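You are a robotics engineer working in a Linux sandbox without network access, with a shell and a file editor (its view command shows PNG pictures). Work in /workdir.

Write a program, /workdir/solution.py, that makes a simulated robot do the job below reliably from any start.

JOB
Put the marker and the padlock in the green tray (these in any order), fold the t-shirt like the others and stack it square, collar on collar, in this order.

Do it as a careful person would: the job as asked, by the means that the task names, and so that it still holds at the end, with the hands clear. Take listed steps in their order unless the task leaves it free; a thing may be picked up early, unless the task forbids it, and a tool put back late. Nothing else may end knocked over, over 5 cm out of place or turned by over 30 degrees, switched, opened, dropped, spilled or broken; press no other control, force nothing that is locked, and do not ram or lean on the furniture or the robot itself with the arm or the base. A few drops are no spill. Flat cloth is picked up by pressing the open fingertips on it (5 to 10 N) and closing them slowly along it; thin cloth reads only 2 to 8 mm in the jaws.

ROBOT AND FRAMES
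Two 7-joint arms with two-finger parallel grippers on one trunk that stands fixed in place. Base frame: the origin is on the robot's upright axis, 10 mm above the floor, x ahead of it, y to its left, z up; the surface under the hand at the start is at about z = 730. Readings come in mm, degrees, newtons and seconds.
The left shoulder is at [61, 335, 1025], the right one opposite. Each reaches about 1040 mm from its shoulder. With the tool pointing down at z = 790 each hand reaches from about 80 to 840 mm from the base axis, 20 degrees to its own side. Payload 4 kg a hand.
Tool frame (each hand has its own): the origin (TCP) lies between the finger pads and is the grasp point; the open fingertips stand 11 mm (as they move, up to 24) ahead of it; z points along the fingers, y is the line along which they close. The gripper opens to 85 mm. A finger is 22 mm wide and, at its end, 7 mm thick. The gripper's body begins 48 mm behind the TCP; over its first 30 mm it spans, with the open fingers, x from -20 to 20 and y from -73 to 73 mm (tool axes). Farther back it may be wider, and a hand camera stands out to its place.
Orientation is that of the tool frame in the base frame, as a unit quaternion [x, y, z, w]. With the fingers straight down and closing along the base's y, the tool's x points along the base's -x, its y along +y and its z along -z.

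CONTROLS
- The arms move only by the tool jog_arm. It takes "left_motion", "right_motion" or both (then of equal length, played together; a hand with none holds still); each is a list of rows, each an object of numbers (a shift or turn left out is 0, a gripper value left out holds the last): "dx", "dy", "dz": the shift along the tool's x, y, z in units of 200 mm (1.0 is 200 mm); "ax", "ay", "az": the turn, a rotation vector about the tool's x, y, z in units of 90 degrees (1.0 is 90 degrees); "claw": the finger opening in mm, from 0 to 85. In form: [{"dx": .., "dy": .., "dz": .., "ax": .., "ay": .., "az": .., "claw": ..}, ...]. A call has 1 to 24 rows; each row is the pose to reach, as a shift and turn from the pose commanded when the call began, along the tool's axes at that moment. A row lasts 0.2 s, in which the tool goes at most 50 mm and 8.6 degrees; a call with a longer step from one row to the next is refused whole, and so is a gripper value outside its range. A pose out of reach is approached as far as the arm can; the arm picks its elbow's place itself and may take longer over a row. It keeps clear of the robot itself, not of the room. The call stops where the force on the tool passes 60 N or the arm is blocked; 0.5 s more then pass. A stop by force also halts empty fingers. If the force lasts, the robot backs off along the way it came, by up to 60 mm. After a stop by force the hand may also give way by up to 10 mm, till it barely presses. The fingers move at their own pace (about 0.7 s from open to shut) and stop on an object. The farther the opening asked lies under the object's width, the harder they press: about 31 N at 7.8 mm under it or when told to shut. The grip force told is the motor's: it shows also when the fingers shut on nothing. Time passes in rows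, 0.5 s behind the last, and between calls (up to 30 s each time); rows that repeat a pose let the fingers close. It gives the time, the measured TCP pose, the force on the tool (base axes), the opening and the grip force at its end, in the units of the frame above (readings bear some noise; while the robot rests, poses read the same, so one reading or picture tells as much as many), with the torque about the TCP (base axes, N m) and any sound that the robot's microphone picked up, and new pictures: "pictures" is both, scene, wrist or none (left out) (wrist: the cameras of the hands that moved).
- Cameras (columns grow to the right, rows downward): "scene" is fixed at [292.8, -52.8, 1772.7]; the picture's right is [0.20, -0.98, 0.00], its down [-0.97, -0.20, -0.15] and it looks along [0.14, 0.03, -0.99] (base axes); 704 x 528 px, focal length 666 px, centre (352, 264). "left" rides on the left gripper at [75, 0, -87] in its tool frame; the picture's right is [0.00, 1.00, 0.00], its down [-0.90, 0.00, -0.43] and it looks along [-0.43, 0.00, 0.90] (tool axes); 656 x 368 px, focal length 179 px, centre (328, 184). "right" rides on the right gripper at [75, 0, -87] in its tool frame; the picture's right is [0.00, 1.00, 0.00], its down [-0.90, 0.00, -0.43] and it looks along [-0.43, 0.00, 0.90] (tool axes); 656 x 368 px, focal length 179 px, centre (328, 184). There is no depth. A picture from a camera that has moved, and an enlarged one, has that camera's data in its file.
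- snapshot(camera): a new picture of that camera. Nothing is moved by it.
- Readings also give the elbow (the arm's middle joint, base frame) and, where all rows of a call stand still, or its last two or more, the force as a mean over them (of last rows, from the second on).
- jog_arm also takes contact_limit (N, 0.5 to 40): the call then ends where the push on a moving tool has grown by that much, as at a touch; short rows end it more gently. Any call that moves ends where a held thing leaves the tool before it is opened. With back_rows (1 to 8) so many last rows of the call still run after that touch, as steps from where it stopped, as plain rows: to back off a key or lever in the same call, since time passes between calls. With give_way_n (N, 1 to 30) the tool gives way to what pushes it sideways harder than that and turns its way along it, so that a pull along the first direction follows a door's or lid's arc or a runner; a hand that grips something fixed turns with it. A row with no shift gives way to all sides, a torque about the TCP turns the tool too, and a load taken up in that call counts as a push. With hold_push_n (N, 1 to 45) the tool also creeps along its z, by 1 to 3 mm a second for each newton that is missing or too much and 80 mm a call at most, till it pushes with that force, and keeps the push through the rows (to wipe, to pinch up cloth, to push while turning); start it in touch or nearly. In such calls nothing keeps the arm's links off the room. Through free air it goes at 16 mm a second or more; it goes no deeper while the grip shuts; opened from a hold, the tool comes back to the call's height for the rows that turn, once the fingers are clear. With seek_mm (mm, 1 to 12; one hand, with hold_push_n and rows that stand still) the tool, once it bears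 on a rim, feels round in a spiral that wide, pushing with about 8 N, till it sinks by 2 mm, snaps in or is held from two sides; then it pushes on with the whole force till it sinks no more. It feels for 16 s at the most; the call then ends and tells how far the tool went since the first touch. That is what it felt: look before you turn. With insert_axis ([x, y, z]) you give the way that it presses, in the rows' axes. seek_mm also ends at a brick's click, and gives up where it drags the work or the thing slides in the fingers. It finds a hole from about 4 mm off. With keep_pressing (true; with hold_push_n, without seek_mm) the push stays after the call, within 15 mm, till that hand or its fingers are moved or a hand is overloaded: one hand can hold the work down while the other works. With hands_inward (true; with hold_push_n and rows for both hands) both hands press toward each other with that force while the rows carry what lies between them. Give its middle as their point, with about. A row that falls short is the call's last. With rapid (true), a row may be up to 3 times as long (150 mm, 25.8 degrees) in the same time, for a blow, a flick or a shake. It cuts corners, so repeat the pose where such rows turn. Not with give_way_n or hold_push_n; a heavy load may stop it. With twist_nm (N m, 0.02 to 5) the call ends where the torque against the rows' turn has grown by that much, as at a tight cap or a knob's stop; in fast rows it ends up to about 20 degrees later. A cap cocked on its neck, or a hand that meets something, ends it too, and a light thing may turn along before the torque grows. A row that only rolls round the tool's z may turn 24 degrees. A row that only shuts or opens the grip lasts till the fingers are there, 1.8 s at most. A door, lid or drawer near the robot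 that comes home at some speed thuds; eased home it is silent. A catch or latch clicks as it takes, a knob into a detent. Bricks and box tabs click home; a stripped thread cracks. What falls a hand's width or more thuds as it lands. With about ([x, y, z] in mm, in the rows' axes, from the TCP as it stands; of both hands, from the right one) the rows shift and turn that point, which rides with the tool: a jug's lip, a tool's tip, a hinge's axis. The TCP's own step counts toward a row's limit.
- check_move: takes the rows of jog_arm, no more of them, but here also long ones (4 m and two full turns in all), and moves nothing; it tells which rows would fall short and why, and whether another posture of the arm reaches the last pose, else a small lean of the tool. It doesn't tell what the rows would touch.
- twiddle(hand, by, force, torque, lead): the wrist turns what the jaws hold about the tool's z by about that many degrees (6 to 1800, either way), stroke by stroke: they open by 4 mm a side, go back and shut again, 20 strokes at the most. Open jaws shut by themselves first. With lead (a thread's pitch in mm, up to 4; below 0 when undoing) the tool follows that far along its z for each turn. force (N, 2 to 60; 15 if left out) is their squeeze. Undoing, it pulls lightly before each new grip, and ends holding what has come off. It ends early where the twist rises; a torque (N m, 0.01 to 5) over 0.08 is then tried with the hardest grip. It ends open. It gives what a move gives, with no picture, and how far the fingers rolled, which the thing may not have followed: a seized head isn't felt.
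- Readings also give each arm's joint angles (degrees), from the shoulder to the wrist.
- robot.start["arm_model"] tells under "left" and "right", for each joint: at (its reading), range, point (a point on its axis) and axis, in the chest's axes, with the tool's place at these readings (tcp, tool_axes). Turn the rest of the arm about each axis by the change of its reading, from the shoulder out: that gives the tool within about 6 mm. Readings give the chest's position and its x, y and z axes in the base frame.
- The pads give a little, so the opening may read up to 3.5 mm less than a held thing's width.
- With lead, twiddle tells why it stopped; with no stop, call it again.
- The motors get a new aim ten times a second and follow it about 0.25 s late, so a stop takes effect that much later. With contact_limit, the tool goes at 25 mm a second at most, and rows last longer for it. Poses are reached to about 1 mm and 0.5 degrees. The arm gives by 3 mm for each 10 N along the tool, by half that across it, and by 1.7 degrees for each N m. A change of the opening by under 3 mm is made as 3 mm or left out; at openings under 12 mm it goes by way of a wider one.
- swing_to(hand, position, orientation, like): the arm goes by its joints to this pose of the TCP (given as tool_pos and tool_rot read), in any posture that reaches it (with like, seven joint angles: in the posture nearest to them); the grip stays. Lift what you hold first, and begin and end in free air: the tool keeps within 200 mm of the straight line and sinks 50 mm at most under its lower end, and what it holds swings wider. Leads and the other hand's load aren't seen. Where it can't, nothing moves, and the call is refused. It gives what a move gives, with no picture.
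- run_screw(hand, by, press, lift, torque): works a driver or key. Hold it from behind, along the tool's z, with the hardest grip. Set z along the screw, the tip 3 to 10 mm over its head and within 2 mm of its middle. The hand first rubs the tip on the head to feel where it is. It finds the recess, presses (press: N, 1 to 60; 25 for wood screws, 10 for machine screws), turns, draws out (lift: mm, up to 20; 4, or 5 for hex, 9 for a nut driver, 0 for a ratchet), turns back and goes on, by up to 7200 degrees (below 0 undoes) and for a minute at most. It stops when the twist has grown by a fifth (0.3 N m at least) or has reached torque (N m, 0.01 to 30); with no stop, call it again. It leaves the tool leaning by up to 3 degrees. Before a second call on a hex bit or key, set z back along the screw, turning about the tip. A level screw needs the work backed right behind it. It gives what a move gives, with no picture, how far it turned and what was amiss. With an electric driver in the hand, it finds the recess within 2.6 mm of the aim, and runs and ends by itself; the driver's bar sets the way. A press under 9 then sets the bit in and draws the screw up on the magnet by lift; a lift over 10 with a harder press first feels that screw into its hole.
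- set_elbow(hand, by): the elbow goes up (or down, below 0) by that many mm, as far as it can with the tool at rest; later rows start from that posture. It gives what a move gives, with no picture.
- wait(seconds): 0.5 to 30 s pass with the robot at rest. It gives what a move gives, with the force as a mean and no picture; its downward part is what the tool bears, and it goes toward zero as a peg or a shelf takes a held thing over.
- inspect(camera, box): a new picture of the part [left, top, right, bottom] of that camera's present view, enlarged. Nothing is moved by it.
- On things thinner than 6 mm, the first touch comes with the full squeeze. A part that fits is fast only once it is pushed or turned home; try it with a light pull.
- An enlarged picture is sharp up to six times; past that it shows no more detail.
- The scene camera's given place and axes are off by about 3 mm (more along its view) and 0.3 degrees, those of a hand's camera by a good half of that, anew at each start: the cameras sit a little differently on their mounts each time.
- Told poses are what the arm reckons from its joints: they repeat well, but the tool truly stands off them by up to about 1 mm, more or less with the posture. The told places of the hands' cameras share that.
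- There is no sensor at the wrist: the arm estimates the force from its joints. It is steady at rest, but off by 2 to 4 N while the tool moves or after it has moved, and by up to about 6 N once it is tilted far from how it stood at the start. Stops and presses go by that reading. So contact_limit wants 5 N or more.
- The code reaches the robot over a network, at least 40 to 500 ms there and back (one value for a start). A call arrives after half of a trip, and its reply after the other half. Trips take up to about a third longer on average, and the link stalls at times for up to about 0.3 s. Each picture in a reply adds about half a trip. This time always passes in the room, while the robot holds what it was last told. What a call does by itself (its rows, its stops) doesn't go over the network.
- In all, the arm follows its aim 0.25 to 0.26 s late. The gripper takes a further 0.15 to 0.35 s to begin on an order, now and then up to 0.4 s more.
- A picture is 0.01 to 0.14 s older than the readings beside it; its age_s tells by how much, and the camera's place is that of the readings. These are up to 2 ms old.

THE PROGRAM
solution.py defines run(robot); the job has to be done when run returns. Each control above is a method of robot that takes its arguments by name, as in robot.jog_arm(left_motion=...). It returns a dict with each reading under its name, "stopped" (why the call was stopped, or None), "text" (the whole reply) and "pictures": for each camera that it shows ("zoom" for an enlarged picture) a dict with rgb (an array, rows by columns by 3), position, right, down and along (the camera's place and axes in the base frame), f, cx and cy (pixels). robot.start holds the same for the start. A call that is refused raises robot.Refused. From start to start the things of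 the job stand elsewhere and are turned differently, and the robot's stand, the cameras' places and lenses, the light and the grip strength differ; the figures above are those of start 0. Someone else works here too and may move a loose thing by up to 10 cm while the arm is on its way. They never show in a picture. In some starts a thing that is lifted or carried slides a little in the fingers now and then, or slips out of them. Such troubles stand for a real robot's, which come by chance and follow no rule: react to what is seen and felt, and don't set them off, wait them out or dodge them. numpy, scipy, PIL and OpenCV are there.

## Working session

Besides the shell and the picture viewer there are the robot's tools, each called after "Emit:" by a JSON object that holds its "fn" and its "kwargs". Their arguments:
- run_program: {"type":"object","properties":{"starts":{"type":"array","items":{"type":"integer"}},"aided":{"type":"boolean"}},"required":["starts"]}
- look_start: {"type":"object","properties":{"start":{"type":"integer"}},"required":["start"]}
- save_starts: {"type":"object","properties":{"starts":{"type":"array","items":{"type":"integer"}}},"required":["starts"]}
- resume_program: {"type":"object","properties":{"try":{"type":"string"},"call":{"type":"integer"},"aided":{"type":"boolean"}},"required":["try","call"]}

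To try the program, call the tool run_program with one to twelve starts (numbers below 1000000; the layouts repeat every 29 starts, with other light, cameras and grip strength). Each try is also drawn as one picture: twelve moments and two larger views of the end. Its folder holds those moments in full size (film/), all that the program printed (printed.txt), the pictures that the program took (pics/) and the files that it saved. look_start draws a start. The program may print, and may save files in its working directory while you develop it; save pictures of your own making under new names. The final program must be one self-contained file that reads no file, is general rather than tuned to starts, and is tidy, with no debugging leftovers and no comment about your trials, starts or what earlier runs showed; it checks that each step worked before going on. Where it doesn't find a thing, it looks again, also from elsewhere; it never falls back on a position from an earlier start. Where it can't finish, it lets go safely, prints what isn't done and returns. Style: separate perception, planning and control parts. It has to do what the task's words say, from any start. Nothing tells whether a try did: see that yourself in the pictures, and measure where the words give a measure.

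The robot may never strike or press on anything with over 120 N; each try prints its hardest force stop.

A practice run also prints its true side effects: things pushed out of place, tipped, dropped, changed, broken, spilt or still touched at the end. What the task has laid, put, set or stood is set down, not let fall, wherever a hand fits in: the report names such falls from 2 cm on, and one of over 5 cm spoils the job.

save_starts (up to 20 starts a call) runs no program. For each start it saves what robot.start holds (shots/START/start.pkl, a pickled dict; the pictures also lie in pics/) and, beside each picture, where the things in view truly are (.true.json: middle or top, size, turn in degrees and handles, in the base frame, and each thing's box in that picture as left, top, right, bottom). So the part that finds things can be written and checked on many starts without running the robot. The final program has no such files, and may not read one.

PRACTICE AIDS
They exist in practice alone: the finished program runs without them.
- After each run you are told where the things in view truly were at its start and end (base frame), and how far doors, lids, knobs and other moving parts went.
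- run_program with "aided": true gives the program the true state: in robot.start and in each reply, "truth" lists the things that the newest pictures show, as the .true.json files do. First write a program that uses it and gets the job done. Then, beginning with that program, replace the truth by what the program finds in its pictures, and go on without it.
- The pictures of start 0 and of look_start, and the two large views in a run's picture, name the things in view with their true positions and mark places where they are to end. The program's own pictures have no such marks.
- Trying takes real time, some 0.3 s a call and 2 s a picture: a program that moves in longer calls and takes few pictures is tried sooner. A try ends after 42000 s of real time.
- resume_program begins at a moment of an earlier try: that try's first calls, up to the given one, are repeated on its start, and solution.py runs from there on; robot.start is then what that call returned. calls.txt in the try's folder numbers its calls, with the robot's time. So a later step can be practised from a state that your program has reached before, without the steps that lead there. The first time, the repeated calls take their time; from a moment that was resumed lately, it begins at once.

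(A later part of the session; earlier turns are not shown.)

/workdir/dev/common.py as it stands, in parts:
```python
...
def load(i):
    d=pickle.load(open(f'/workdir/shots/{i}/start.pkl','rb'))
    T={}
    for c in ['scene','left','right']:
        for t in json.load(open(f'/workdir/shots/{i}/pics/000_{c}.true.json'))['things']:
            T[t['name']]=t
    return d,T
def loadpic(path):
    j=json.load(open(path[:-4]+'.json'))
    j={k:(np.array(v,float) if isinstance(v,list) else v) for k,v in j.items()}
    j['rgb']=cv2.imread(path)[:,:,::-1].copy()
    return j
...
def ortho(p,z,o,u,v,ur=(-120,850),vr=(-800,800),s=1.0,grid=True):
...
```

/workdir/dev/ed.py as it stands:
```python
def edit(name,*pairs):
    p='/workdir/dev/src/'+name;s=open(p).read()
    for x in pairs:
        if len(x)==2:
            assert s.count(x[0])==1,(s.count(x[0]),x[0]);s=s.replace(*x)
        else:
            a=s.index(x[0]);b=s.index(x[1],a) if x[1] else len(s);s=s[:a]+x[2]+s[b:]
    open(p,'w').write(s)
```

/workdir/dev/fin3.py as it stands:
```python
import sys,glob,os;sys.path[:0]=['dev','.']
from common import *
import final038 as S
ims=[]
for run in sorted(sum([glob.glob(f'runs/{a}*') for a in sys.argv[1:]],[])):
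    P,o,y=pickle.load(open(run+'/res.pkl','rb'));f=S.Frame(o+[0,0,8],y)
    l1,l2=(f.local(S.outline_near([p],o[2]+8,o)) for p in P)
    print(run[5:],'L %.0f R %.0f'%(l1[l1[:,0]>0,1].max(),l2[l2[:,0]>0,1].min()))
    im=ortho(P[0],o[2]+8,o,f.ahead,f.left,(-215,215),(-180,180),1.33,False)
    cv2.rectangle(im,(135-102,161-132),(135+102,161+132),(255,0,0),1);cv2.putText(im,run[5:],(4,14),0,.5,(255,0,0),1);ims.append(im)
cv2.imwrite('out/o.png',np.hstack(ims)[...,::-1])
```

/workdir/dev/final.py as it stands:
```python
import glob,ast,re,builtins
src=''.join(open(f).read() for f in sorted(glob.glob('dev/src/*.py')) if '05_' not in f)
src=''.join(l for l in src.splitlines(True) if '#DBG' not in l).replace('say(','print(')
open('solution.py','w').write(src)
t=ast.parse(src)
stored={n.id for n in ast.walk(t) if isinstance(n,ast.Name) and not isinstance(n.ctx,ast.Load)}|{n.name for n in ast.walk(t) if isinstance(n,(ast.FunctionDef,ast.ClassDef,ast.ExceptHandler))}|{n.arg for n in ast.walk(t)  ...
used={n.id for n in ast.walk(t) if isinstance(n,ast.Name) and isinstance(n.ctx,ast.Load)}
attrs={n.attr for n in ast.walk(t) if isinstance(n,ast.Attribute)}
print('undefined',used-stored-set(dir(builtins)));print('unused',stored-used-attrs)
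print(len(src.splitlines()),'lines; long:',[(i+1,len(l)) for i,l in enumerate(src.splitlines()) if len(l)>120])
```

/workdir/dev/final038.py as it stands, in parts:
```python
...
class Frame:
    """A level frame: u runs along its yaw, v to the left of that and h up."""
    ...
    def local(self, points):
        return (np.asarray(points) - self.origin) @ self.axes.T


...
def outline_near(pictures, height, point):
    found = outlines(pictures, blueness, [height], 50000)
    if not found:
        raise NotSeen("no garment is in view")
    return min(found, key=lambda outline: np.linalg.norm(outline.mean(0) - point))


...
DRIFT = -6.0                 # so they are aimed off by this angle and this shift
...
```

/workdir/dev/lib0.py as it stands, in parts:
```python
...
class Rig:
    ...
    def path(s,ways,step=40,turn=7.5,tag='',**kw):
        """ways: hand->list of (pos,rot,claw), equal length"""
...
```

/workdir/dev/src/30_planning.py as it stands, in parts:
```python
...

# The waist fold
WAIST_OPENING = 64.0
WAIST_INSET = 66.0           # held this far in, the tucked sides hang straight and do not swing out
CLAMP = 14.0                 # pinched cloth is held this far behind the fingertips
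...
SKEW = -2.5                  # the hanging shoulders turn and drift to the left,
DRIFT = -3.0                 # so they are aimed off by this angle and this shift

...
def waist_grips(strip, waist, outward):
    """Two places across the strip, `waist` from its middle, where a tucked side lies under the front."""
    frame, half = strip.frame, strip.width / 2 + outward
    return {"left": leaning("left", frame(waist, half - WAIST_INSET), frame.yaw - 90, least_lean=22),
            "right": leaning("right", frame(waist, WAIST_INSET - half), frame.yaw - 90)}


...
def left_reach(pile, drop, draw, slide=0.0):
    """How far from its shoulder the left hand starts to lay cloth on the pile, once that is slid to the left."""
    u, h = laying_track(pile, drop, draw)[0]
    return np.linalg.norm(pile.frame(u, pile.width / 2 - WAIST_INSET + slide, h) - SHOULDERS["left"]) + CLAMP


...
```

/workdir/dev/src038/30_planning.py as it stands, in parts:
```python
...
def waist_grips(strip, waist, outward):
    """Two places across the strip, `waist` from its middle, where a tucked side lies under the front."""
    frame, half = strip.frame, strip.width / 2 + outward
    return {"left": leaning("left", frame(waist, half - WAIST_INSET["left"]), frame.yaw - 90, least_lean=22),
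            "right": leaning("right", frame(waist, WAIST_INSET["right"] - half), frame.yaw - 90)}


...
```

View /workdir/out/o.png

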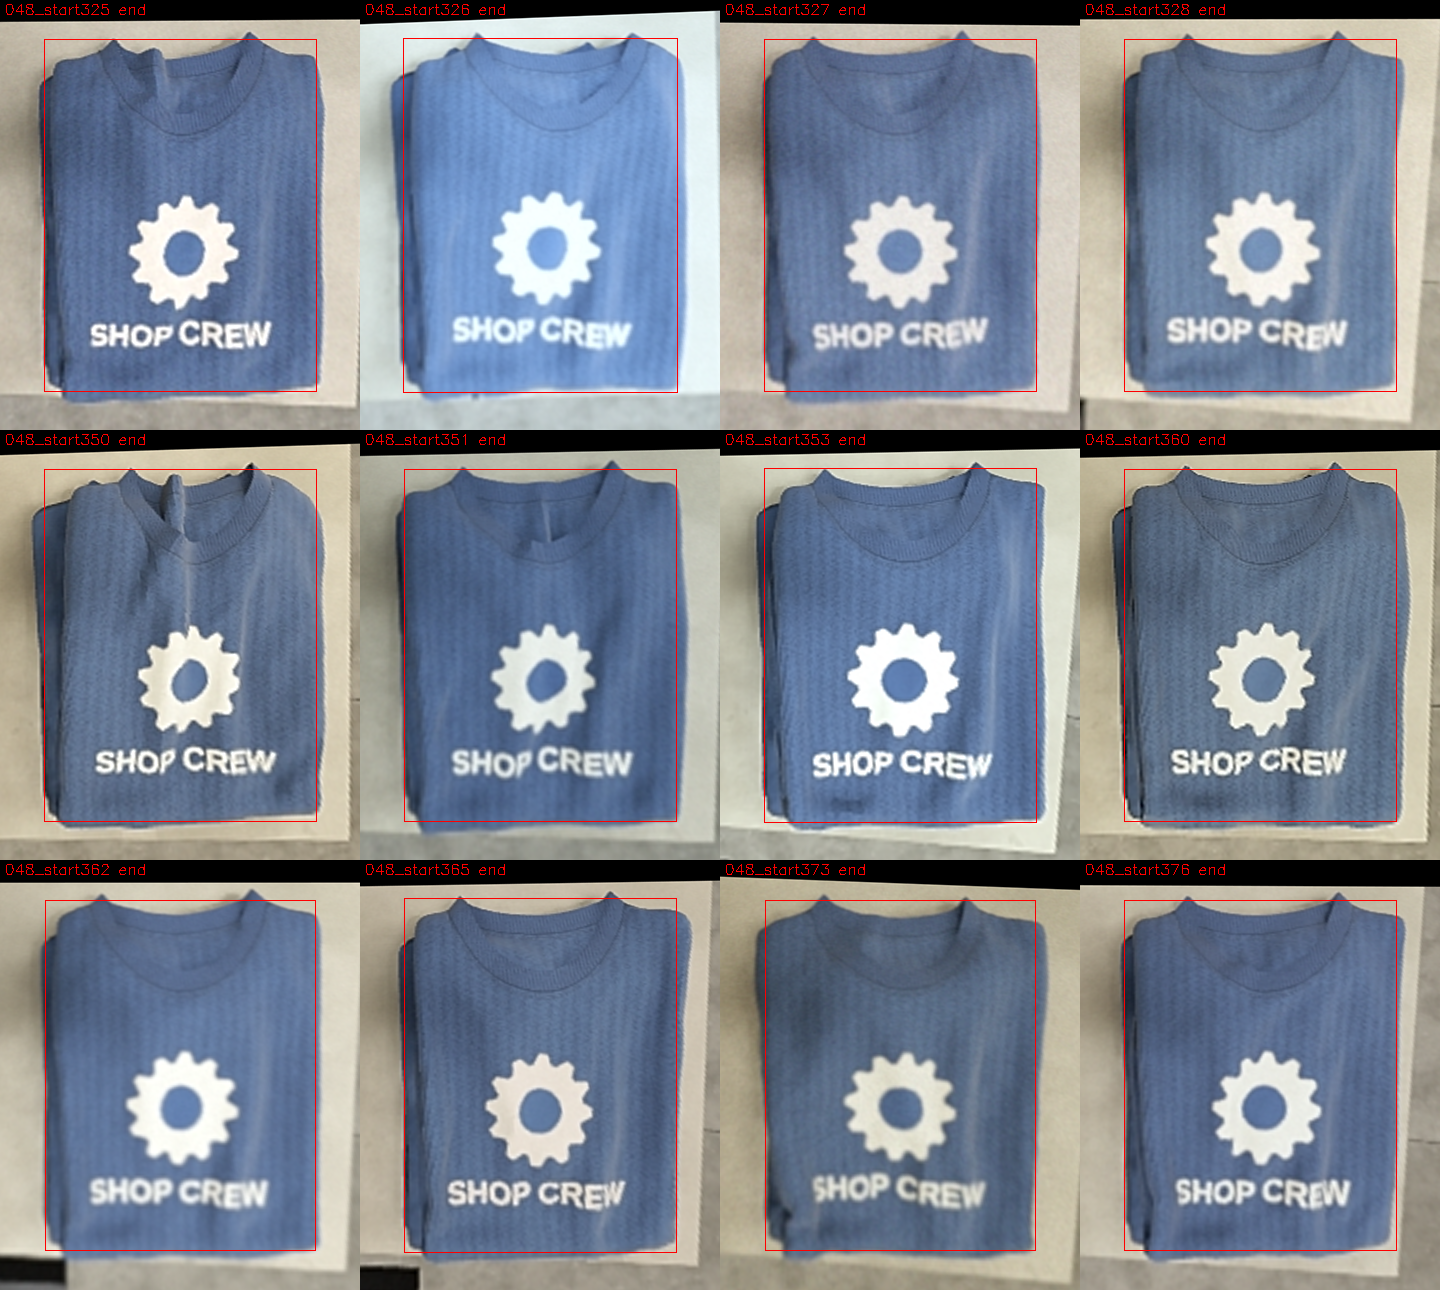

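```bash
cd /workdir && cat > /tmp/pw.py <<'EOF'
import sys,glob;sys.path[:0]=['dev','.']
from common import *
import final038 as S
for run,c,y in (('039_start307',(415,-572,772),2),('040_start317',(386,-555,778),-1),('048_start328',(402,-639,766),3),('048_start376',(463,-650,769),2),('048_start327',(448,-654,776),-3),('039_start310',(388,-551,770),1),('040_start313',(510,-541,765),8)):
    R=sorted(glob.glob(f'runs/{run}/pics/*_right.png'));P=[dict(loadpic(f),opening=85) for f in R[-2:]]
    f=S.Frame(c,y);l1,l2=(f.local(S.outline_near([p],c[2],f.origin)) for p in P)
    s=lambda l,u:l[abs(l[:,0]-u)<6,1]
    print(run,'left',[round(s(l1,u).max()) for u in (-130,-60,0,60,130)],'right',[round(s(l2,u).min()) for u in (-130,-60,0,60,130)],'far',round(l2[:,0].max()),'near',round(l2[abs(l2[:,1])<50,0].min()))
d,T=load(41);p=d['pictures']['right'];p=dict(p,rgb=np.asarray(p['rgb']))
ims=[]
for i in (10,17,20):
    run=sorted(glob.glob(f'runs/0[12]*_start{i}'))[-1];ts=[]
    for f in sorted(glob.glob(run+'/pics/*_right.true.json'))[:8]:
        ts+=[t for t in json.load(open(f))['things'] if 'folded' in t['name']]
    if not ts: ts=[t for c in ('scene','right','left') for t in json.load(open(f'shots/{i}/pics/000_{c}.true.json'))['things'] if 'folded' in t['name']]
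    t=max(ts,key=lambda t:t['centre'][2]);f=S.Frame(t['centre'],t['yaw']+90)
    p=loadpic(sorted(glob.glob(run+'/pics/*_right.png'))[5])
    im=ortho(p,t['centre'][2]+4,f.origin,f.ahead,f.left,(-215,215),(-180,180),1,False)
    cv2.rectangle(im,(180-143,215-186),(180+143,215+186),(255,0,0),1);ims.append(im);print(run,t['size'],f.local(p['position']).round())
cv2.imwrite('out/o.png',np.hstack(ims)[...,::-1])
EOF
python /tmp/pw.py
```

```text
039_start307 left [135, 134, 134, 136, 138] right [-138, -140, -142, -146, -149] far 190 near -191
040_start317 left [135, 132, 133, 134, 135] right [-137, -138, -143, -148, -151] far 190 near -197
048_start328 left [134, 135, 135, 136, 139] right [-139, -136, -137, -139, -146] far 192 near -190
048_start376 left [135, 134, 134, 136, 136] right [-138, -136, -138, -142, -149] far 186 near -191
048_start327 left [136, 135, 134, 136, 137] right [-137, -136, -138, -139, -140] far 192 near -193
039_start310 left [135, 134, 135, 138, 139] right [-143, -142, -145, -144, -145] far 189 near -189
040_start313 left [137, 136, 136, 140, 141] right [-138, -137, -140, -141, -143] far 199 near -185Traceback (most recent call last):
  File "/tmp/pw.py", line 16, in <module>
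    t=max(ts,key=lambda t:t['centre'][2]);f=S.Frame(t['centre'],t['yaw']+90)
ValueError: max() iterable argument is empty
```

View /workdir/out/o.png

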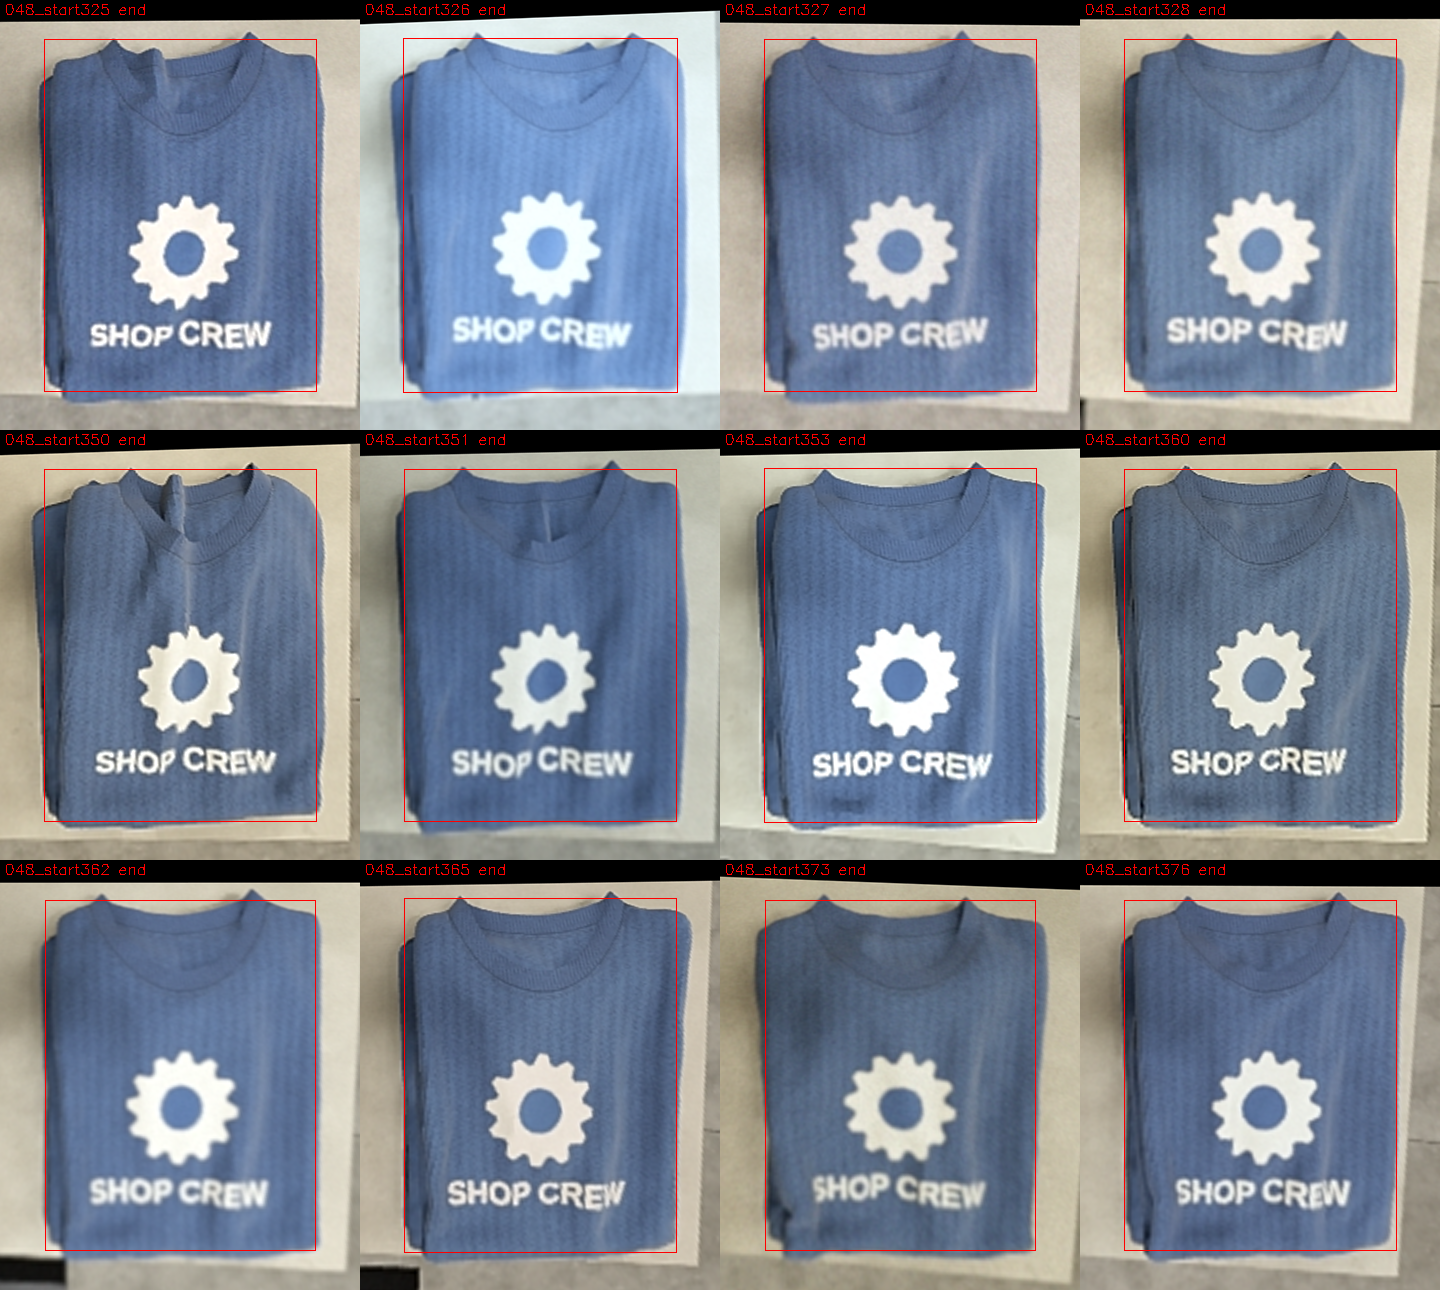

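```bash
cd /workdir && python dev/shape.py 048 | tail -6 | head -2; cat > /tmp/e4.py <<'EOF'
import sys; sys.path.insert(0,'/workdir/dev')
from ed import edit
edit('30_planning.py',
('WAIST_INSET = 66.0           # held this far in, the tucked sides hang straight and do not swing out','WAIST_INSET = {"left": 60.0, "right": 64.0}'),
('# The waist fold\n','# The waist fold. The hands pinch so far in that the tucked sides hang straight and do not swing out.\n'),
('half - WAIST_INSET','half - WAIST_INSET["left"]'),
('WAIST_INSET - half','WAIST_INSET["right"] - half'),
('WAIST_INSET + slide','WAIST_INSET["left"] + slide'),
('DRIFT = -3.0','DRIFT = -2.0'))
EOF
python /tmp/e4.py; python dev/final.py; cp -r dev/src dev/src049; cp solution.py dev/final049.py
```

```text
 350   -3    3  458  130 -134  131 -132  131 -132  134 -138   74  -79   68  -80  139 -146
18.0  1.0  4.0 41.0  2.7  2.6  1.9  1.9  2.3  1.8  3.9  3.7  3.4  2.9 13.5 11.8  4.2  7.0
undefined set()
unused {None, 'run', '_', '__call__', '__init__'}
1126 lines; long: []
```

Emit:
{"fn": "run_program", "kwargs": {"starts": [406,407,408,409,410,411,412,413,414,415,416,417], "aided": false}}

```text
start 406: the program ran to its end; ended at 226 s after 93 calls; force stops 0; side effects: none; picture: runs/049_start406/film.png
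truly, at the start (base frame, mm): marker middle [413.0, 58.0, 749.0], turned -25.0 degrees; finds top [553.0, 100.0, 744.0], turned -91.0 degrees; padlock middle [413.0, 250.0, 748.0], turned -57.0 degrees; blue t-shirt middle [683.0, -291.0, 742.0], its own corners (two of the hem, then the upper outer ends) [[313.0, -536.0, 741.0], [319.0, -39.0, 741.0], [870.0, 68.0, 741.0], [861.0, -656.0, 741.0]], the middle of its top edge [997.0, -295.0, 741.0], 100% lying open; green tray middle [553.0, 100.0, 755.0], turned -91.0 degrees
truly, at the end (base frame, mm): marker middle [525.0, 82.0, 753.0], turned -91.0 degrees; finds top [553.0, 100.0, 744.0], turned -91.0 degrees; padlock middle [564.0, 138.0, 752.0], turned -180.0 degrees; blue t-shirt middle [468.0, -740.0, 794.0], its own corners (two of the hem, then the upper outer ends) [[633.0, -674.0, 782.0], [589.0, -782.0, 796.0], [556.0, -745.0, 798.0], [549.0, -741.0, 784.0]], the middle of its top edge [645.0, -727.0, 780.0], 26% lying open; green tray middle [553.0, 100.0, 755.0], turned -91.0 degrees

start 407: the program ran to its end; ended at 226 s after 101 calls; force stops 0; side effects: none; picture: runs/049_start407/film.png
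truly, at the start (base frame, mm): marker middle [473.0, 297.0, 743.0], turned -158.0 degrees; finds top [528.0, 100.0, 737.0], turned -93.0 degrees; padlock middle [325.0, 147.0, 741.0], turned -35.0 degrees; blue t-shirt middle [643.0, -297.0, 735.0], its own corners (two of the hem, then the upper outer ends) [[264.0, -526.0, 735.0], [289.0, -30.0, 735.0], [843.0, 56.0, 735.0], [807.0, -667.0, 734.0]], the middle of its top edge [956.0, -312.0, 735.0], 100% lying open; green tray middle [528.0, 100.0, 748.0], turned -93.0 degrees
truly, at the end (base frame, mm): marker middle [503.0, 114.0, 747.0], turned 87.0 degrees; finds top [528.0, 100.0, 737.0], turned -93.0 degrees; padlock middle [539.0, 60.0, 745.0], turned -2.0 degrees; blue t-shirt middle [416.0, -711.0, 785.0], its own corners (two of the hem, then the upper outer ends) [[545.0, -679.0, 783.0], [580.0, -779.0, 779.0], [497.0, -699.0, 795.0], [505.0, -734.0, 777.0]], the middle of its top edge [591.0, -715.0, 774.0], 28% lying open; green tray middle [528.0, 100.0, 748.0], turned -93.0 degrees
Trying again: the jaws read 0.0 mm, which is not the marker.
Not done: folding and stacking the t-shirt (the stack is 32 mm larger than the pile was).
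Not done: leaving the pile square in its place, with the hands clear (the stack is 32 mm larger than the pile was).

start 408: the program ran to its end; ended at 222 s after 93 calls; force stops 0; side effects: none; picture: runs/049_start408/film.png
truly, at the start (base frame, mm): marker middle [364.0, -14.0, 746.0], turned 15.0 degrees; finds top [543.0, 91.0, 740.0], turned -84.0 degrees; padlock middle [404.0, 234.0, 744.0], turned 116.0 degrees; blue t-shirt middle [717.0, -283.0, 739.0], its own corners (two of the hem, then the upper outer ends) [[377.0, -568.0, 738.0], [326.0, -73.0, 738.0], [861.0, 96.0, 738.0], [935.0, -625.0, 738.0]], the middle of its top edge [1028.0, -251.0, 738.0], 100% lying open; green tray middle [543.0, 91.0, 751.0], turned -84.0 degrees
truly, at the end (base frame, mm): marker middle [523.0, 80.0, 750.0], turned -84.0 degrees; finds top [544.0, 91.0, 740.0], turned -84.0 degrees; padlock middle [557.0, 139.0, 748.0], turned 6.0 degrees; blue t-shirt middle [567.0, -747.0, 791.0], its own corners (two of the hem, then the upper outer ends) [[696.0, -696.0, 777.0], [699.0, -780.0, 785.0], [636.0, -695.0, 810.0], [643.0, -755.0, 782.0]], the middle of its top edge [735.0, -716.0, 777.0], 26% lying open; green tray middle [544.0, 91.0, 751.0], turned -84.0 degrees

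start 409: the program ran to its end; ended at 213 s after 93 calls; force stops 0; side effects: none; picture: runs/049_start409/film.png
truly, at the start (base frame, mm): marker middle [382.0, 4.0, 740.0], turned 7.0 degrees; finds top [581.0, 47.0, 735.0], turned -97.0 degrees; padlock middle [512.0, 231.0, 739.0], turned 52.0 degrees; blue t-shirt middle [668.0, -356.0, 733.0], its own corners (two of the hem, then the upper outer ends) [[273.0, -559.0, 733.0], [333.0, -65.0, 733.0], [892.0, -18.0, 732.0], [805.0, -737.0, 732.0]], the middle of its top edge [979.0, -394.0, 733.0], 100% lying open; green tray middle [581.0, 47.0, 746.0], turned -97.0 degrees
truly, at the end (base frame, mm): marker middle [554.0, 39.0, 744.0], turned -97.0 degrees; finds top [581.0, 47.0, 735.0], turned -97.0 degrees; padlock middle [600.0, 91.0, 743.0], turned -7.0 degrees; blue t-shirt middle [411.0, -756.0, 785.0], its own corners (two of the hem, then the upper outer ends) [[552.0, -739.0, 776.0], [539.0, -814.0, 790.0], [499.0, -749.0, 795.0], [492.0, -764.0, 776.0]], the middle of its top edge [587.0, -751.0, 772.0], 26% lying open; green tray middle [581.0, 47.0, 746.0], turned -97.0 degrees

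start 410: the program ran to its end; ended at 212 s after 93 calls; force stops 0; side effects: none; picture: runs/049_start410/film.png
truly, at the start (base frame, mm): marker middle [391.0, 90.0, 757.0], turned 2.0 degrees; finds top [548.0, 136.0, 752.0], turned -92.0 degrees; padlock middle [430.0, 198.0, 756.0], turned 48.0 degrees; blue t-shirt middle [667.0, -259.0, 750.0], its own corners (two of the hem, then the upper outer ends) [[290.0, -493.0, 750.0], [310.0, 4.0, 750.0], [864.0, 95.0, 749.0], [834.0, -629.0, 749.0]], the middle of its top edge [980.0, -273.0, 750.0], 100% lying open; green tray middle [548.0, 136.0, 763.0], turned -92.0 degrees
truly, at the end (base frame, mm): marker middle [523.0, 123.0, 761.0], turned -93.0 degrees; finds top [548.0, 136.0, 752.0], turned -92.0 degrees; padlock middle [564.0, 177.0, 760.0], turned -3.0 degrees; blue t-shirt middle [443.0, -690.0, 801.0], its own corners (two of the hem, then the upper outer ends) [[611.0, -642.0, 789.0], [614.0, -782.0, 792.0], [513.0, -651.0, 809.0], [506.0, -679.0, 798.0]], the middle of its top edge [617.0, -697.0, 789.0], 26% lying open; green tray middle [548.0, 136.0, 763.0], turned -92.0 degrees; folded blue t-shirt middle [454.0, -689.0, 777.0], turned -91.0 degrees

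start 411: the program ran to its end; ended at 230 s after 93 calls; force stops 0; side effects: none; picture: runs/049_start411/film.png
truly, at the start (base frame, mm): marker middle [364.0, 292.0, 748.0], turned -151.0 degrees; finds top [513.0, 214.0, 743.0], turned -90.0 degrees; padlock middle [397.0, 140.0, 747.0], turned -86.0 degrees; blue t-shirt middle [651.0, -175.0, 741.0], its own corners (two of the hem, then the upper outer ends) [[286.0, -426.0, 741.0], [282.0, 71.0, 741.0], [831.0, 188.0, 740.0], [836.0, -536.0, 740.0]], the middle of its top edge [964.0, -173.0, 740.0], 100% lying open; green tray middle [513.0, 214.0, 754.0], turned -90.0 degrees
truly, at the end (base frame, mm): marker middle [488.0, 225.0, 752.0], turned 91.0 degrees; finds top [514.0, 214.0, 743.0], turned -90.0 degrees; padlock middle [527.0, 172.0, 751.0], turned -180.0 degrees; blue t-shirt middle [446.0, -597.0, 794.0], its own corners (two of the hem, then the upper outer ends) [[594.0, -500.0, 780.0], [577.0, -643.0, 788.0], [519.0, -577.0, 812.0], [528.0, -640.0, 786.0]], the middle of its top edge [636.0, -590.0, 771.0], 28% lying open; green tray middle [514.0, 214.0, 754.0], turned -90.0 degrees; folded blue t-shirt middle [445.0, -615.0, 768.0], turned -85.0 degrees; folded blue t-shirt middle [459.0, -611.0, 748.0], turned -87.0 degrees

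start 412: the program ran to its end; ended at 205 s after 93 calls; force stops 0; side effects: none; picture: runs/049_start412/film.png
truly, at the start (base frame, mm): marker middle [335.0, 127.0, 746.0], turned -10.0 degrees; finds top [522.0, 230.0, 740.0], turned -85.0 degrees; padlock middle [356.0, 250.0, 744.0], turned 133.0 degrees; blue t-shirt middle [688.0, -148.0, 738.0], its own corners (two of the hem, then the upper outer ends) [[341.0, -426.0, 738.0], [302.0, 70.0, 738.0], [841.0, 227.0, 738.0], [898.0, -495.0, 737.0]], the middle of its top edge [1000.0, -124.0, 738.0], 100% lying open; green tray middle [522.0, 230.0, 751.0], turned -85.0 degrees
truly, at the end (base frame, mm): marker middle [501.0, 215.0, 750.0], turned -86.0 degrees; finds top [522.0, 230.0, 740.0], turned -85.0 degrees; padlock middle [534.0, 275.0, 748.0], turned 4.0 degrees; blue t-shirt middle [512.0, -598.0, 789.0], its own corners (two of the hem, then the upper outer ends) [[640.0, -569.0, 785.0], [673.0, -681.0, 780.0], [583.0, -568.0, 800.0], [606.0, -600.0, 788.0]], the middle of its top edge [682.0, -585.0, 777.0], 27% lying open; green tray middle [522.0, 230.0, 751.0], turned -85.0 degrees; folded blue t-shirt middle [520.0, -596.0, 766.0], turned -83.0 degrees; folded blue t-shirt middle [534.0, -593.0, 745.0], turned -85.0 degrees

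start 413: the program ran to its end; ended at 206 s after 93 calls; force stops 0; side effects: none; picture: runs/049_start413/film.png
truly, at the start (base frame, mm): marker middle [364.0, 250.0, 757.0], turned 7.0 degrees; finds top [531.0, 302.0, 752.0], turned -86.0 degrees; padlock middle [401.0, 337.0, 756.0], turned 138.0 degrees; blue t-shirt middle [691.0, -78.0, 750.0], its own corners (two of the hem, then the upper outer ends) [[341.0, -350.0, 750.0], [308.0, 146.0, 750.0], [850.0, 295.0, 749.0], [897.0, -428.0, 749.0]], the middle of its top edge [1004.0, -58.0, 749.0], 100% lying open; green tray middle [531.0, 302.0, 763.0], turned -86.0 degrees
truly, at the end (base frame, mm): marker middle [508.0, 287.0, 761.0], turned -87.0 degrees; finds top [531.0, 302.0, 752.0], turned -86.0 degrees; padlock middle [542.0, 341.0, 760.0], turned -177.0 degrees; blue t-shirt middle [509.0, -523.0, 802.0], its own corners (two of the hem, then the upper outer ends) [[628.0, -508.0, 811.0], [652.0, -580.0, 795.0], [598.0, -499.0, 820.0], [595.0, -500.0, 805.0]], the middle of its top edge [680.0, -511.0, 789.0], 27% lying open; folded blue t-shirt middle [521.0, -521.0, 777.0], turned -85.0 degrees; folded blue t-shirt middle [538.0, -519.0, 757.0], turned -88.0 degrees; green tray middle [531.0, 302.0, 763.0], turned -86.0 degrees

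start 414: the program ran to its end; ended at 244 s after 101 calls; force stops 0; side effects: none; picture: runs/049_start414/film.png
truly, at the start (base frame, mm): marker middle [450.0, 163.0, 749.0], turned -1.0 degrees; finds top [611.0, 155.0, 744.0], turned -97.0 degrees; padlock middle [503.0, 260.0, 748.0], turned -59.0 degrees; blue t-shirt middle [698.0, -249.0, 742.0], its own corners (two of the hem, then the upper outer ends) [[304.0, -451.0, 742.0], [363.0, 43.0, 742.0], [923.0, 89.0, 741.0], [836.0, -630.0, 741.0]], the middle of its top edge [1009.0, -286.0, 742.0], 100% lying open; green tray middle [611.0, 155.0, 755.0], turned -97.0 degrees
truly, at the end (base frame, mm): marker middle [639.0, 135.0, 753.0], turned -101.0 degrees; finds top [611.0, 155.0, 744.0], turned -97.0 degrees; padlock middle [601.0, 197.0, 752.0], turned -6.0 degrees; blue t-shirt middle [437.0, -656.0, 794.0], its own corners (two of the hem, then the upper outer ends) [[576.0, -653.0, 782.0], [585.0, -696.0, 785.0], [512.0, -606.0, 810.0], [519.0, -687.0, 788.0]], the middle of its top edge [615.0, -662.0, 781.0], 26% lying open; folded blue t-shirt middle [446.0, -656.0, 769.0], turned -93.0 degrees; green tray middle [611.0, 155.0, 755.0], turned -97.0 degrees; folded blue t-shirt middle [462.0, -652.0, 749.0], turned -94.0 degrees
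Trying again: the jaws read 0.0 mm, which is not the padlock.

start 415: the program ran to its end; ended at 220 s after 94 calls; force stops 0; side effects: none; picture: runs/049_start415/film.png
truly, at the start (base frame, mm): marker middle [336.0, 145.0, 758.0], turned -19.0 degrees; finds top [475.0, 200.0, 752.0], turned -91.0 degrees; padlock middle [356.0, 383.0, 756.0], turned 61.0 degrees; blue t-shirt middle [602.0, -193.0, 750.0], its own corners (two of the hem, then the upper outer ends) [[229.0, -434.0, 750.0], [240.0, 64.0, 750.0], [792.0, 165.0, 750.0], [776.0, -559.0, 750.0]], the middle of its top edge [915.0, -200.0, 750.0], 100% lying open; green tray middle [475.0, 200.0, 763.0], turned -91.0 degrees
truly, at the end (base frame, mm): marker middle [451.0, 190.0, 762.0], turned -91.0 degrees; finds top [475.0, 200.0, 752.0], turned -91.0 degrees; padlock middle [492.0, 243.0, 760.0], turned -2.0 degrees; blue t-shirt middle [393.0, -644.0, 801.0], its own corners (two of the hem, then the upper outer ends) [[548.0, -616.0, 789.0], [521.0, -696.0, 800.0], [465.0, -584.0, 802.0], [467.0, -678.0, 794.0]], the middle of its top edge [564.0, -619.0, 789.0], 26% lying open; green tray middle [475.0, 200.0, 763.0], turned -91.0 degrees; folded blue t-shirt middle [401.0, -639.0, 778.0], turned -87.0 degrees; folded blue t-shirt middle [416.0, -634.0, 757.0], turned -89.0 degrees

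start 416: the program ran to its end; ended at 220 s after 102 calls; force stops 0; side effects: none; picture: runs/049_start416/film.png
truly, at the start (base frame, mm): marker middle [359.0, 257.0, 752.0], turned 29.0 degrees; finds top [536.0, 299.0, 746.0], turned -89.0 degrees; padlock middle [346.0, 422.0, 750.0], turned -177.0 degrees; blue t-shirt middle [680.0, -88.0, 744.0], its own corners (two of the hem, then the upper outer ends) [[319.0, -345.0, 744.0], [308.0, 152.0, 744.0], [854.0, 278.0, 744.0], [871.0, -446.0, 743.0]], the middle of its top edge [993.0, -81.0, 744.0], 100% lying open; green tray middle [536.0, 299.0, 757.0], turned -89.0 degrees
truly, at the end (base frame, mm): marker middle [560.0, 287.0, 756.0], turned -89.0 degrees; finds top [536.0, 299.0, 746.0], turned -89.0 degrees; padlock middle [520.0, 339.0, 754.0], turned -180.0 degrees; blue t-shirt middle [476.0, -511.0, 797.0], its own corners (two of the hem, then the upper outer ends) [[623.0, -480.0, 787.0], [606.0, -574.0, 793.0], [581.0, -587.0, 798.0], [587.0, -511.0, 803.0]], the middle of its top edge [662.0, -485.0, 783.0], 29% lying open; folded blue t-shirt middle [483.0, -528.0, 771.0], turned -89.0 degrees; folded blue t-shirt middle [499.0, -530.0, 751.0], turned -91.0 degrees; green tray middle [536.0, 299.0, 757.0], turned -89.0 degrees
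Trying again: what was held slipped out of the fingers.
Not done: folding and stacking the t-shirt (the stack is 46 mm larger than the pile was).
Not done: leaving the pile square in its place, with the hands clear (the stack is 42 mm larger than the pile was).

start 417: the program ran to its end; ended at 214 s after 93 calls; force stops 0; side effects: none; picture: runs/049_start417/film.png
truly, at the start (base frame, mm): marker middle [388.0, 97.0, 748.0], turned 15.0 degrees; finds top [527.0, 163.0, 743.0], turned -90.0 degrees; padlock middle [376.0, 218.0, 747.0], turned -2.0 degrees; blue t-shirt middle [661.0, -228.0, 741.0], its own corners (two of the hem, then the upper outer ends) [[293.0, -475.0, 741.0], [295.0, 22.0, 741.0], [845.0, 134.0, 740.0], [842.0, -590.0, 740.0]], the middle of its top edge [974.0, -229.0, 741.0], 100% lying open; green tray middle [527.0, 163.0, 754.0], turned -90.0 degrees
truly, at the end (base frame, mm): marker middle [502.0, 151.0, 752.0], turned -90.0 degrees; finds top [527.0, 163.0, 743.0], turned -90.0 degrees; padlock middle [541.0, 203.0, 751.0], turned 0.0 degrees; blue t-shirt middle [454.0, -690.0, 792.0], its own corners (two of the hem, then the upper outer ends) [[576.0, -672.0, 784.0], [593.0, -729.0, 793.0], [527.0, -637.0, 809.0], [542.0, -704.0, 783.0]], the middle of its top edge [628.0, -680.0, 780.0], 27% lying open; green tray middle [527.0, 163.0, 754.0], turned -90.0 degrees; folded blue t-shirt middle [464.0, -684.0, 768.0], turned -87.0 degrees
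```

```bash
cd /workdir && M=b python dev/fin2.py 049
```

```text
049_start406 pile 352x271 stack 359x270 end 359x271 | over L 2 R 5 far 10 near 6 | moved [10. -2.] turned 2 0
049_start407 pile 353x273 stack 363x283 end 361x282 | over L 18 R 13 far 10 near 6 | moved [13.  2.] turned 4 3
049_start408 pile 352x273 stack 357x275 end 357x276 | over L 1 R 11 far 3 near 2 | moved [16. -9.] turned 2 0
049_start409 pile 353x273 stack 361x269 end 361x269 | over L 5 R 1 far 7 near 10 | moved [9. 5.] turned 3 0
049_start410 pile 354x273 stack 358x272 end 355x272 | over L 1 R 14 far 5 near 10 | moved [11. -1.] turned 1 0
049_start411 pile 355x273 stack 372x275 end 370x274 | over L 17 R -1 far 17 near 8 | moved [4. 1.] turned 3 0
049_start412 pile 350x271 stack 360x278 end 360x278 | over L 15 R 7 far 7 near 6 | moved [7. 0.] turned 4 0
049_start413 pile 354x274 stack 357x278 end 356x278 | over L 3 R 7 far 1 near 4 | moved [ 4. -4.] turned 1 0
049_start414 pile 352x271 stack 361x265 end 361x266 | over L 2 R 1 far 10 near 10 | moved [13. -3.] turned 3 1
049_start415 pile 351x271 stack 366x268 end 360x268 | over L 3 R 5 far 10 near 18 | moved [10. -3.] turned 2 0
049_start416 pile 352x273 stack 367x293 end 368x290 | over L 48 R 7 far 16 near 11 | moved [0. 5.] turned 4 3
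049_start417 pile 351x271 stack 360x271 end 363x274 | over L 4 R 12 far 7 near 8 | moved [ 10. -12.] turned 2 0
```

View /workdir/out/o.png

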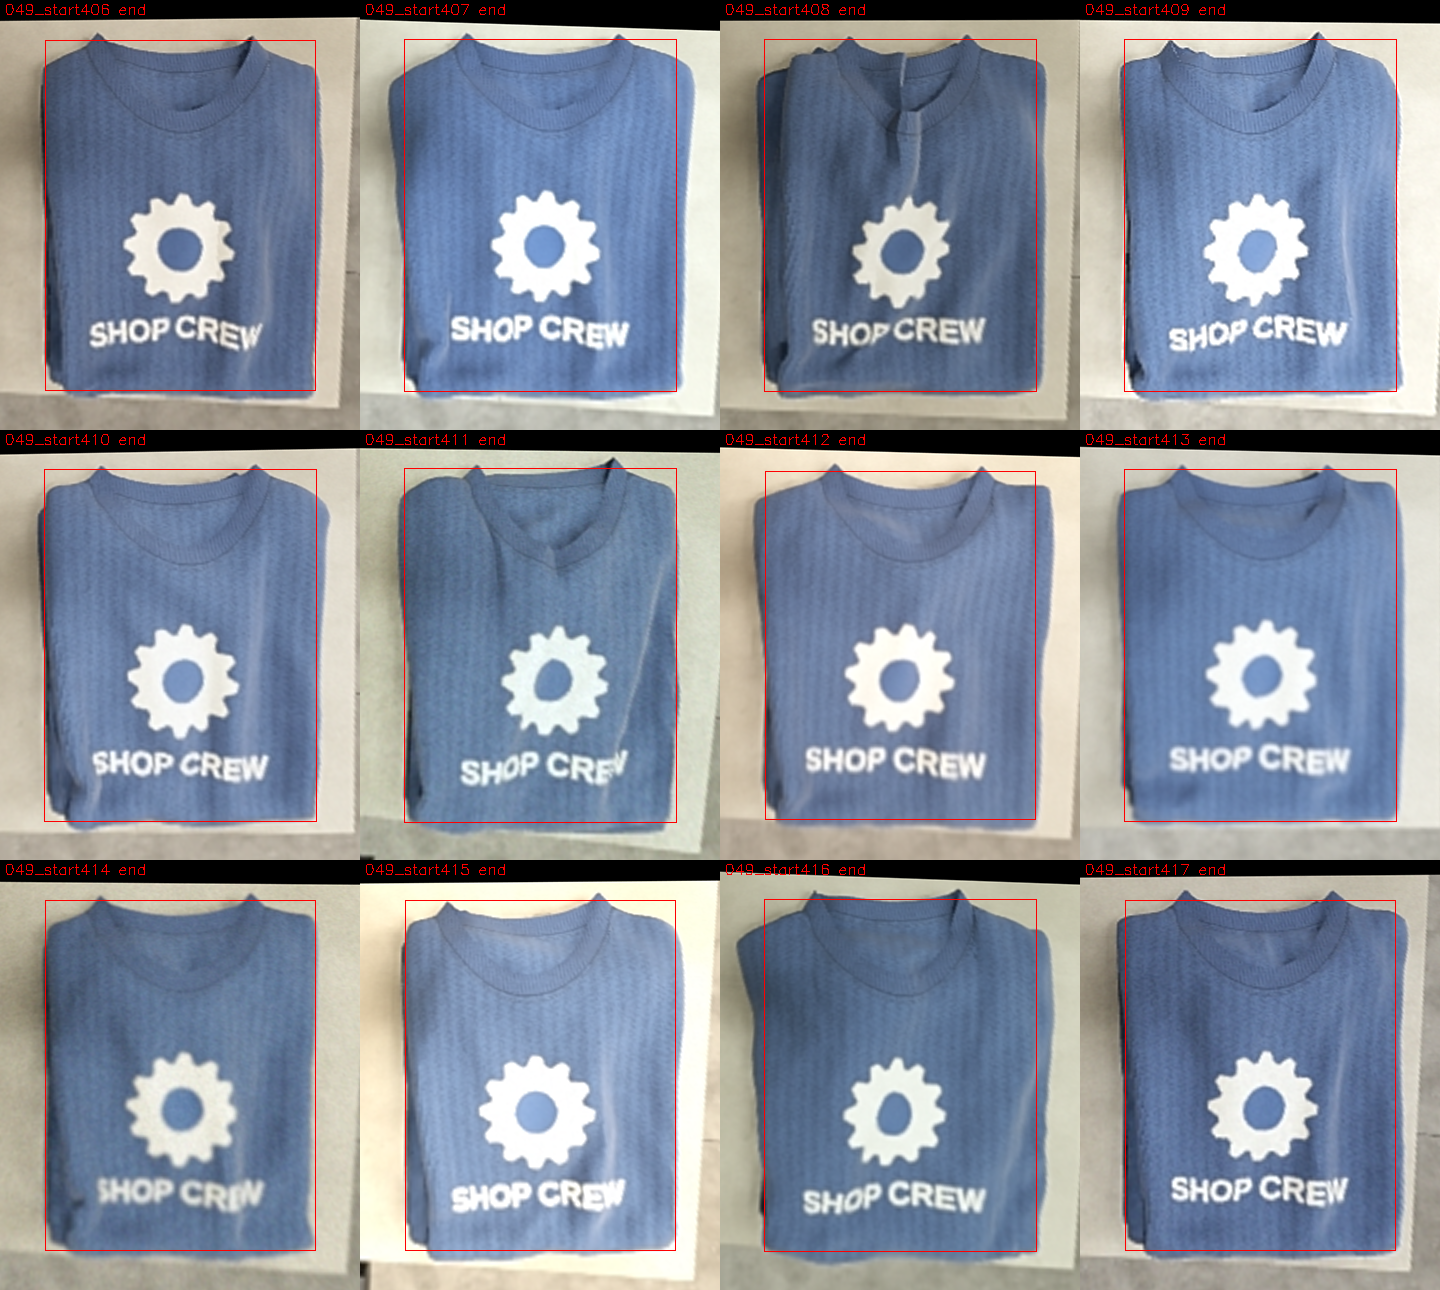

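```bash
cd /workdir
python dev/shape.py 049 | head -14; ls runs/049_start416/film; grep -n snapshot runs/049_start416/calls.txt | tail -9 | tr '\n' ';'; sed -n 80,87p runs/049_start416/calls.txt | tr '\n' ';'
```

```text
 406   -0    2  468  127 -139  130 -132  131 -131  136 -140   83  -71   80  -75  138 -141
 407   -3   -1  425  139 -140  137 -137  137 -136  136 -145   75  -80   79  -76  155 -149
 408   -2    8  542  128 -136  131 -132  133 -131  129 -138   82  -74   44  -75  138 -147
 409   -4   -4  440  132 -141  133 -136  132 -135  139 -146   83  -72   90  -60  142 -137
 410   -2   -1  459  124 -137  130 -132  132 -132  136 -145   75  -81   72  -84  137 -151
 411   -3    6  445  126 -141  130 -133  132 -129  136 -140   64  -90   77  -59  154 -136
 412   -3    6  499  126 -134  130 -131  129 -130  131 -136   69  -82   70  -78  151 -142
 413   -2    3  514  133 -141  135 -137  135 -135  134 -142   72  -83   74  -74  140 -144
 414   -5   -3  456  127 -131  129 -130  131 -129  131 -134   74  -79   79  -72  137 -137
 415   -3    3  394  126 -133  129 -132  131 -130  128 -139   80  -74   90  -63  138 -140
 416   -3    3  484  141 -142  141 -142  139 -140  137 -137   66  -86   69  -32  185 -139
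 417   -3    3  447  129 -136  130 -131  133 -130  128 -139   76  -73   70  -78  140 -147
 412   -3    2  464  130 -138  132 -134  133 -132  133 -140   75  -79   75  -69  146 -143
 3.5  1.2  3.7 38.8  5.2  3.6  3.7  3.4  2.8  3.3  3.7  3.6  5.9  5.7 11.5 13.2 13.2  4.9
00_0s.png
01_19s.png
02_33s.png
03_52s.png
04_70s.png
05_83s.png
06_104s.png
07_120s.png
08_146s.png
09_175s.png
10_196s.png
11_220s.png
71:71 146.0 s snapshot;72:72 146.1 s snapshot;77:77 157.3 s snapshot;79:79 159.5 s snapshot;88:88 196.2 s snapshot;90:90 199.5 s snapshot;92:92 201.7 s snapshot;99:99 215.4 s snapshot;101:101 217.6 s snapshot;80 163.8 s jog_arm;81 175.4 s jog_arm;82 177.0 s jog_arm;83 180.7 s jog_arm;84 184.9 s jog_arm;85 190.2 s jog_arm;86 193.0 s jog_arm;87 196.1 s jog_arm;
```

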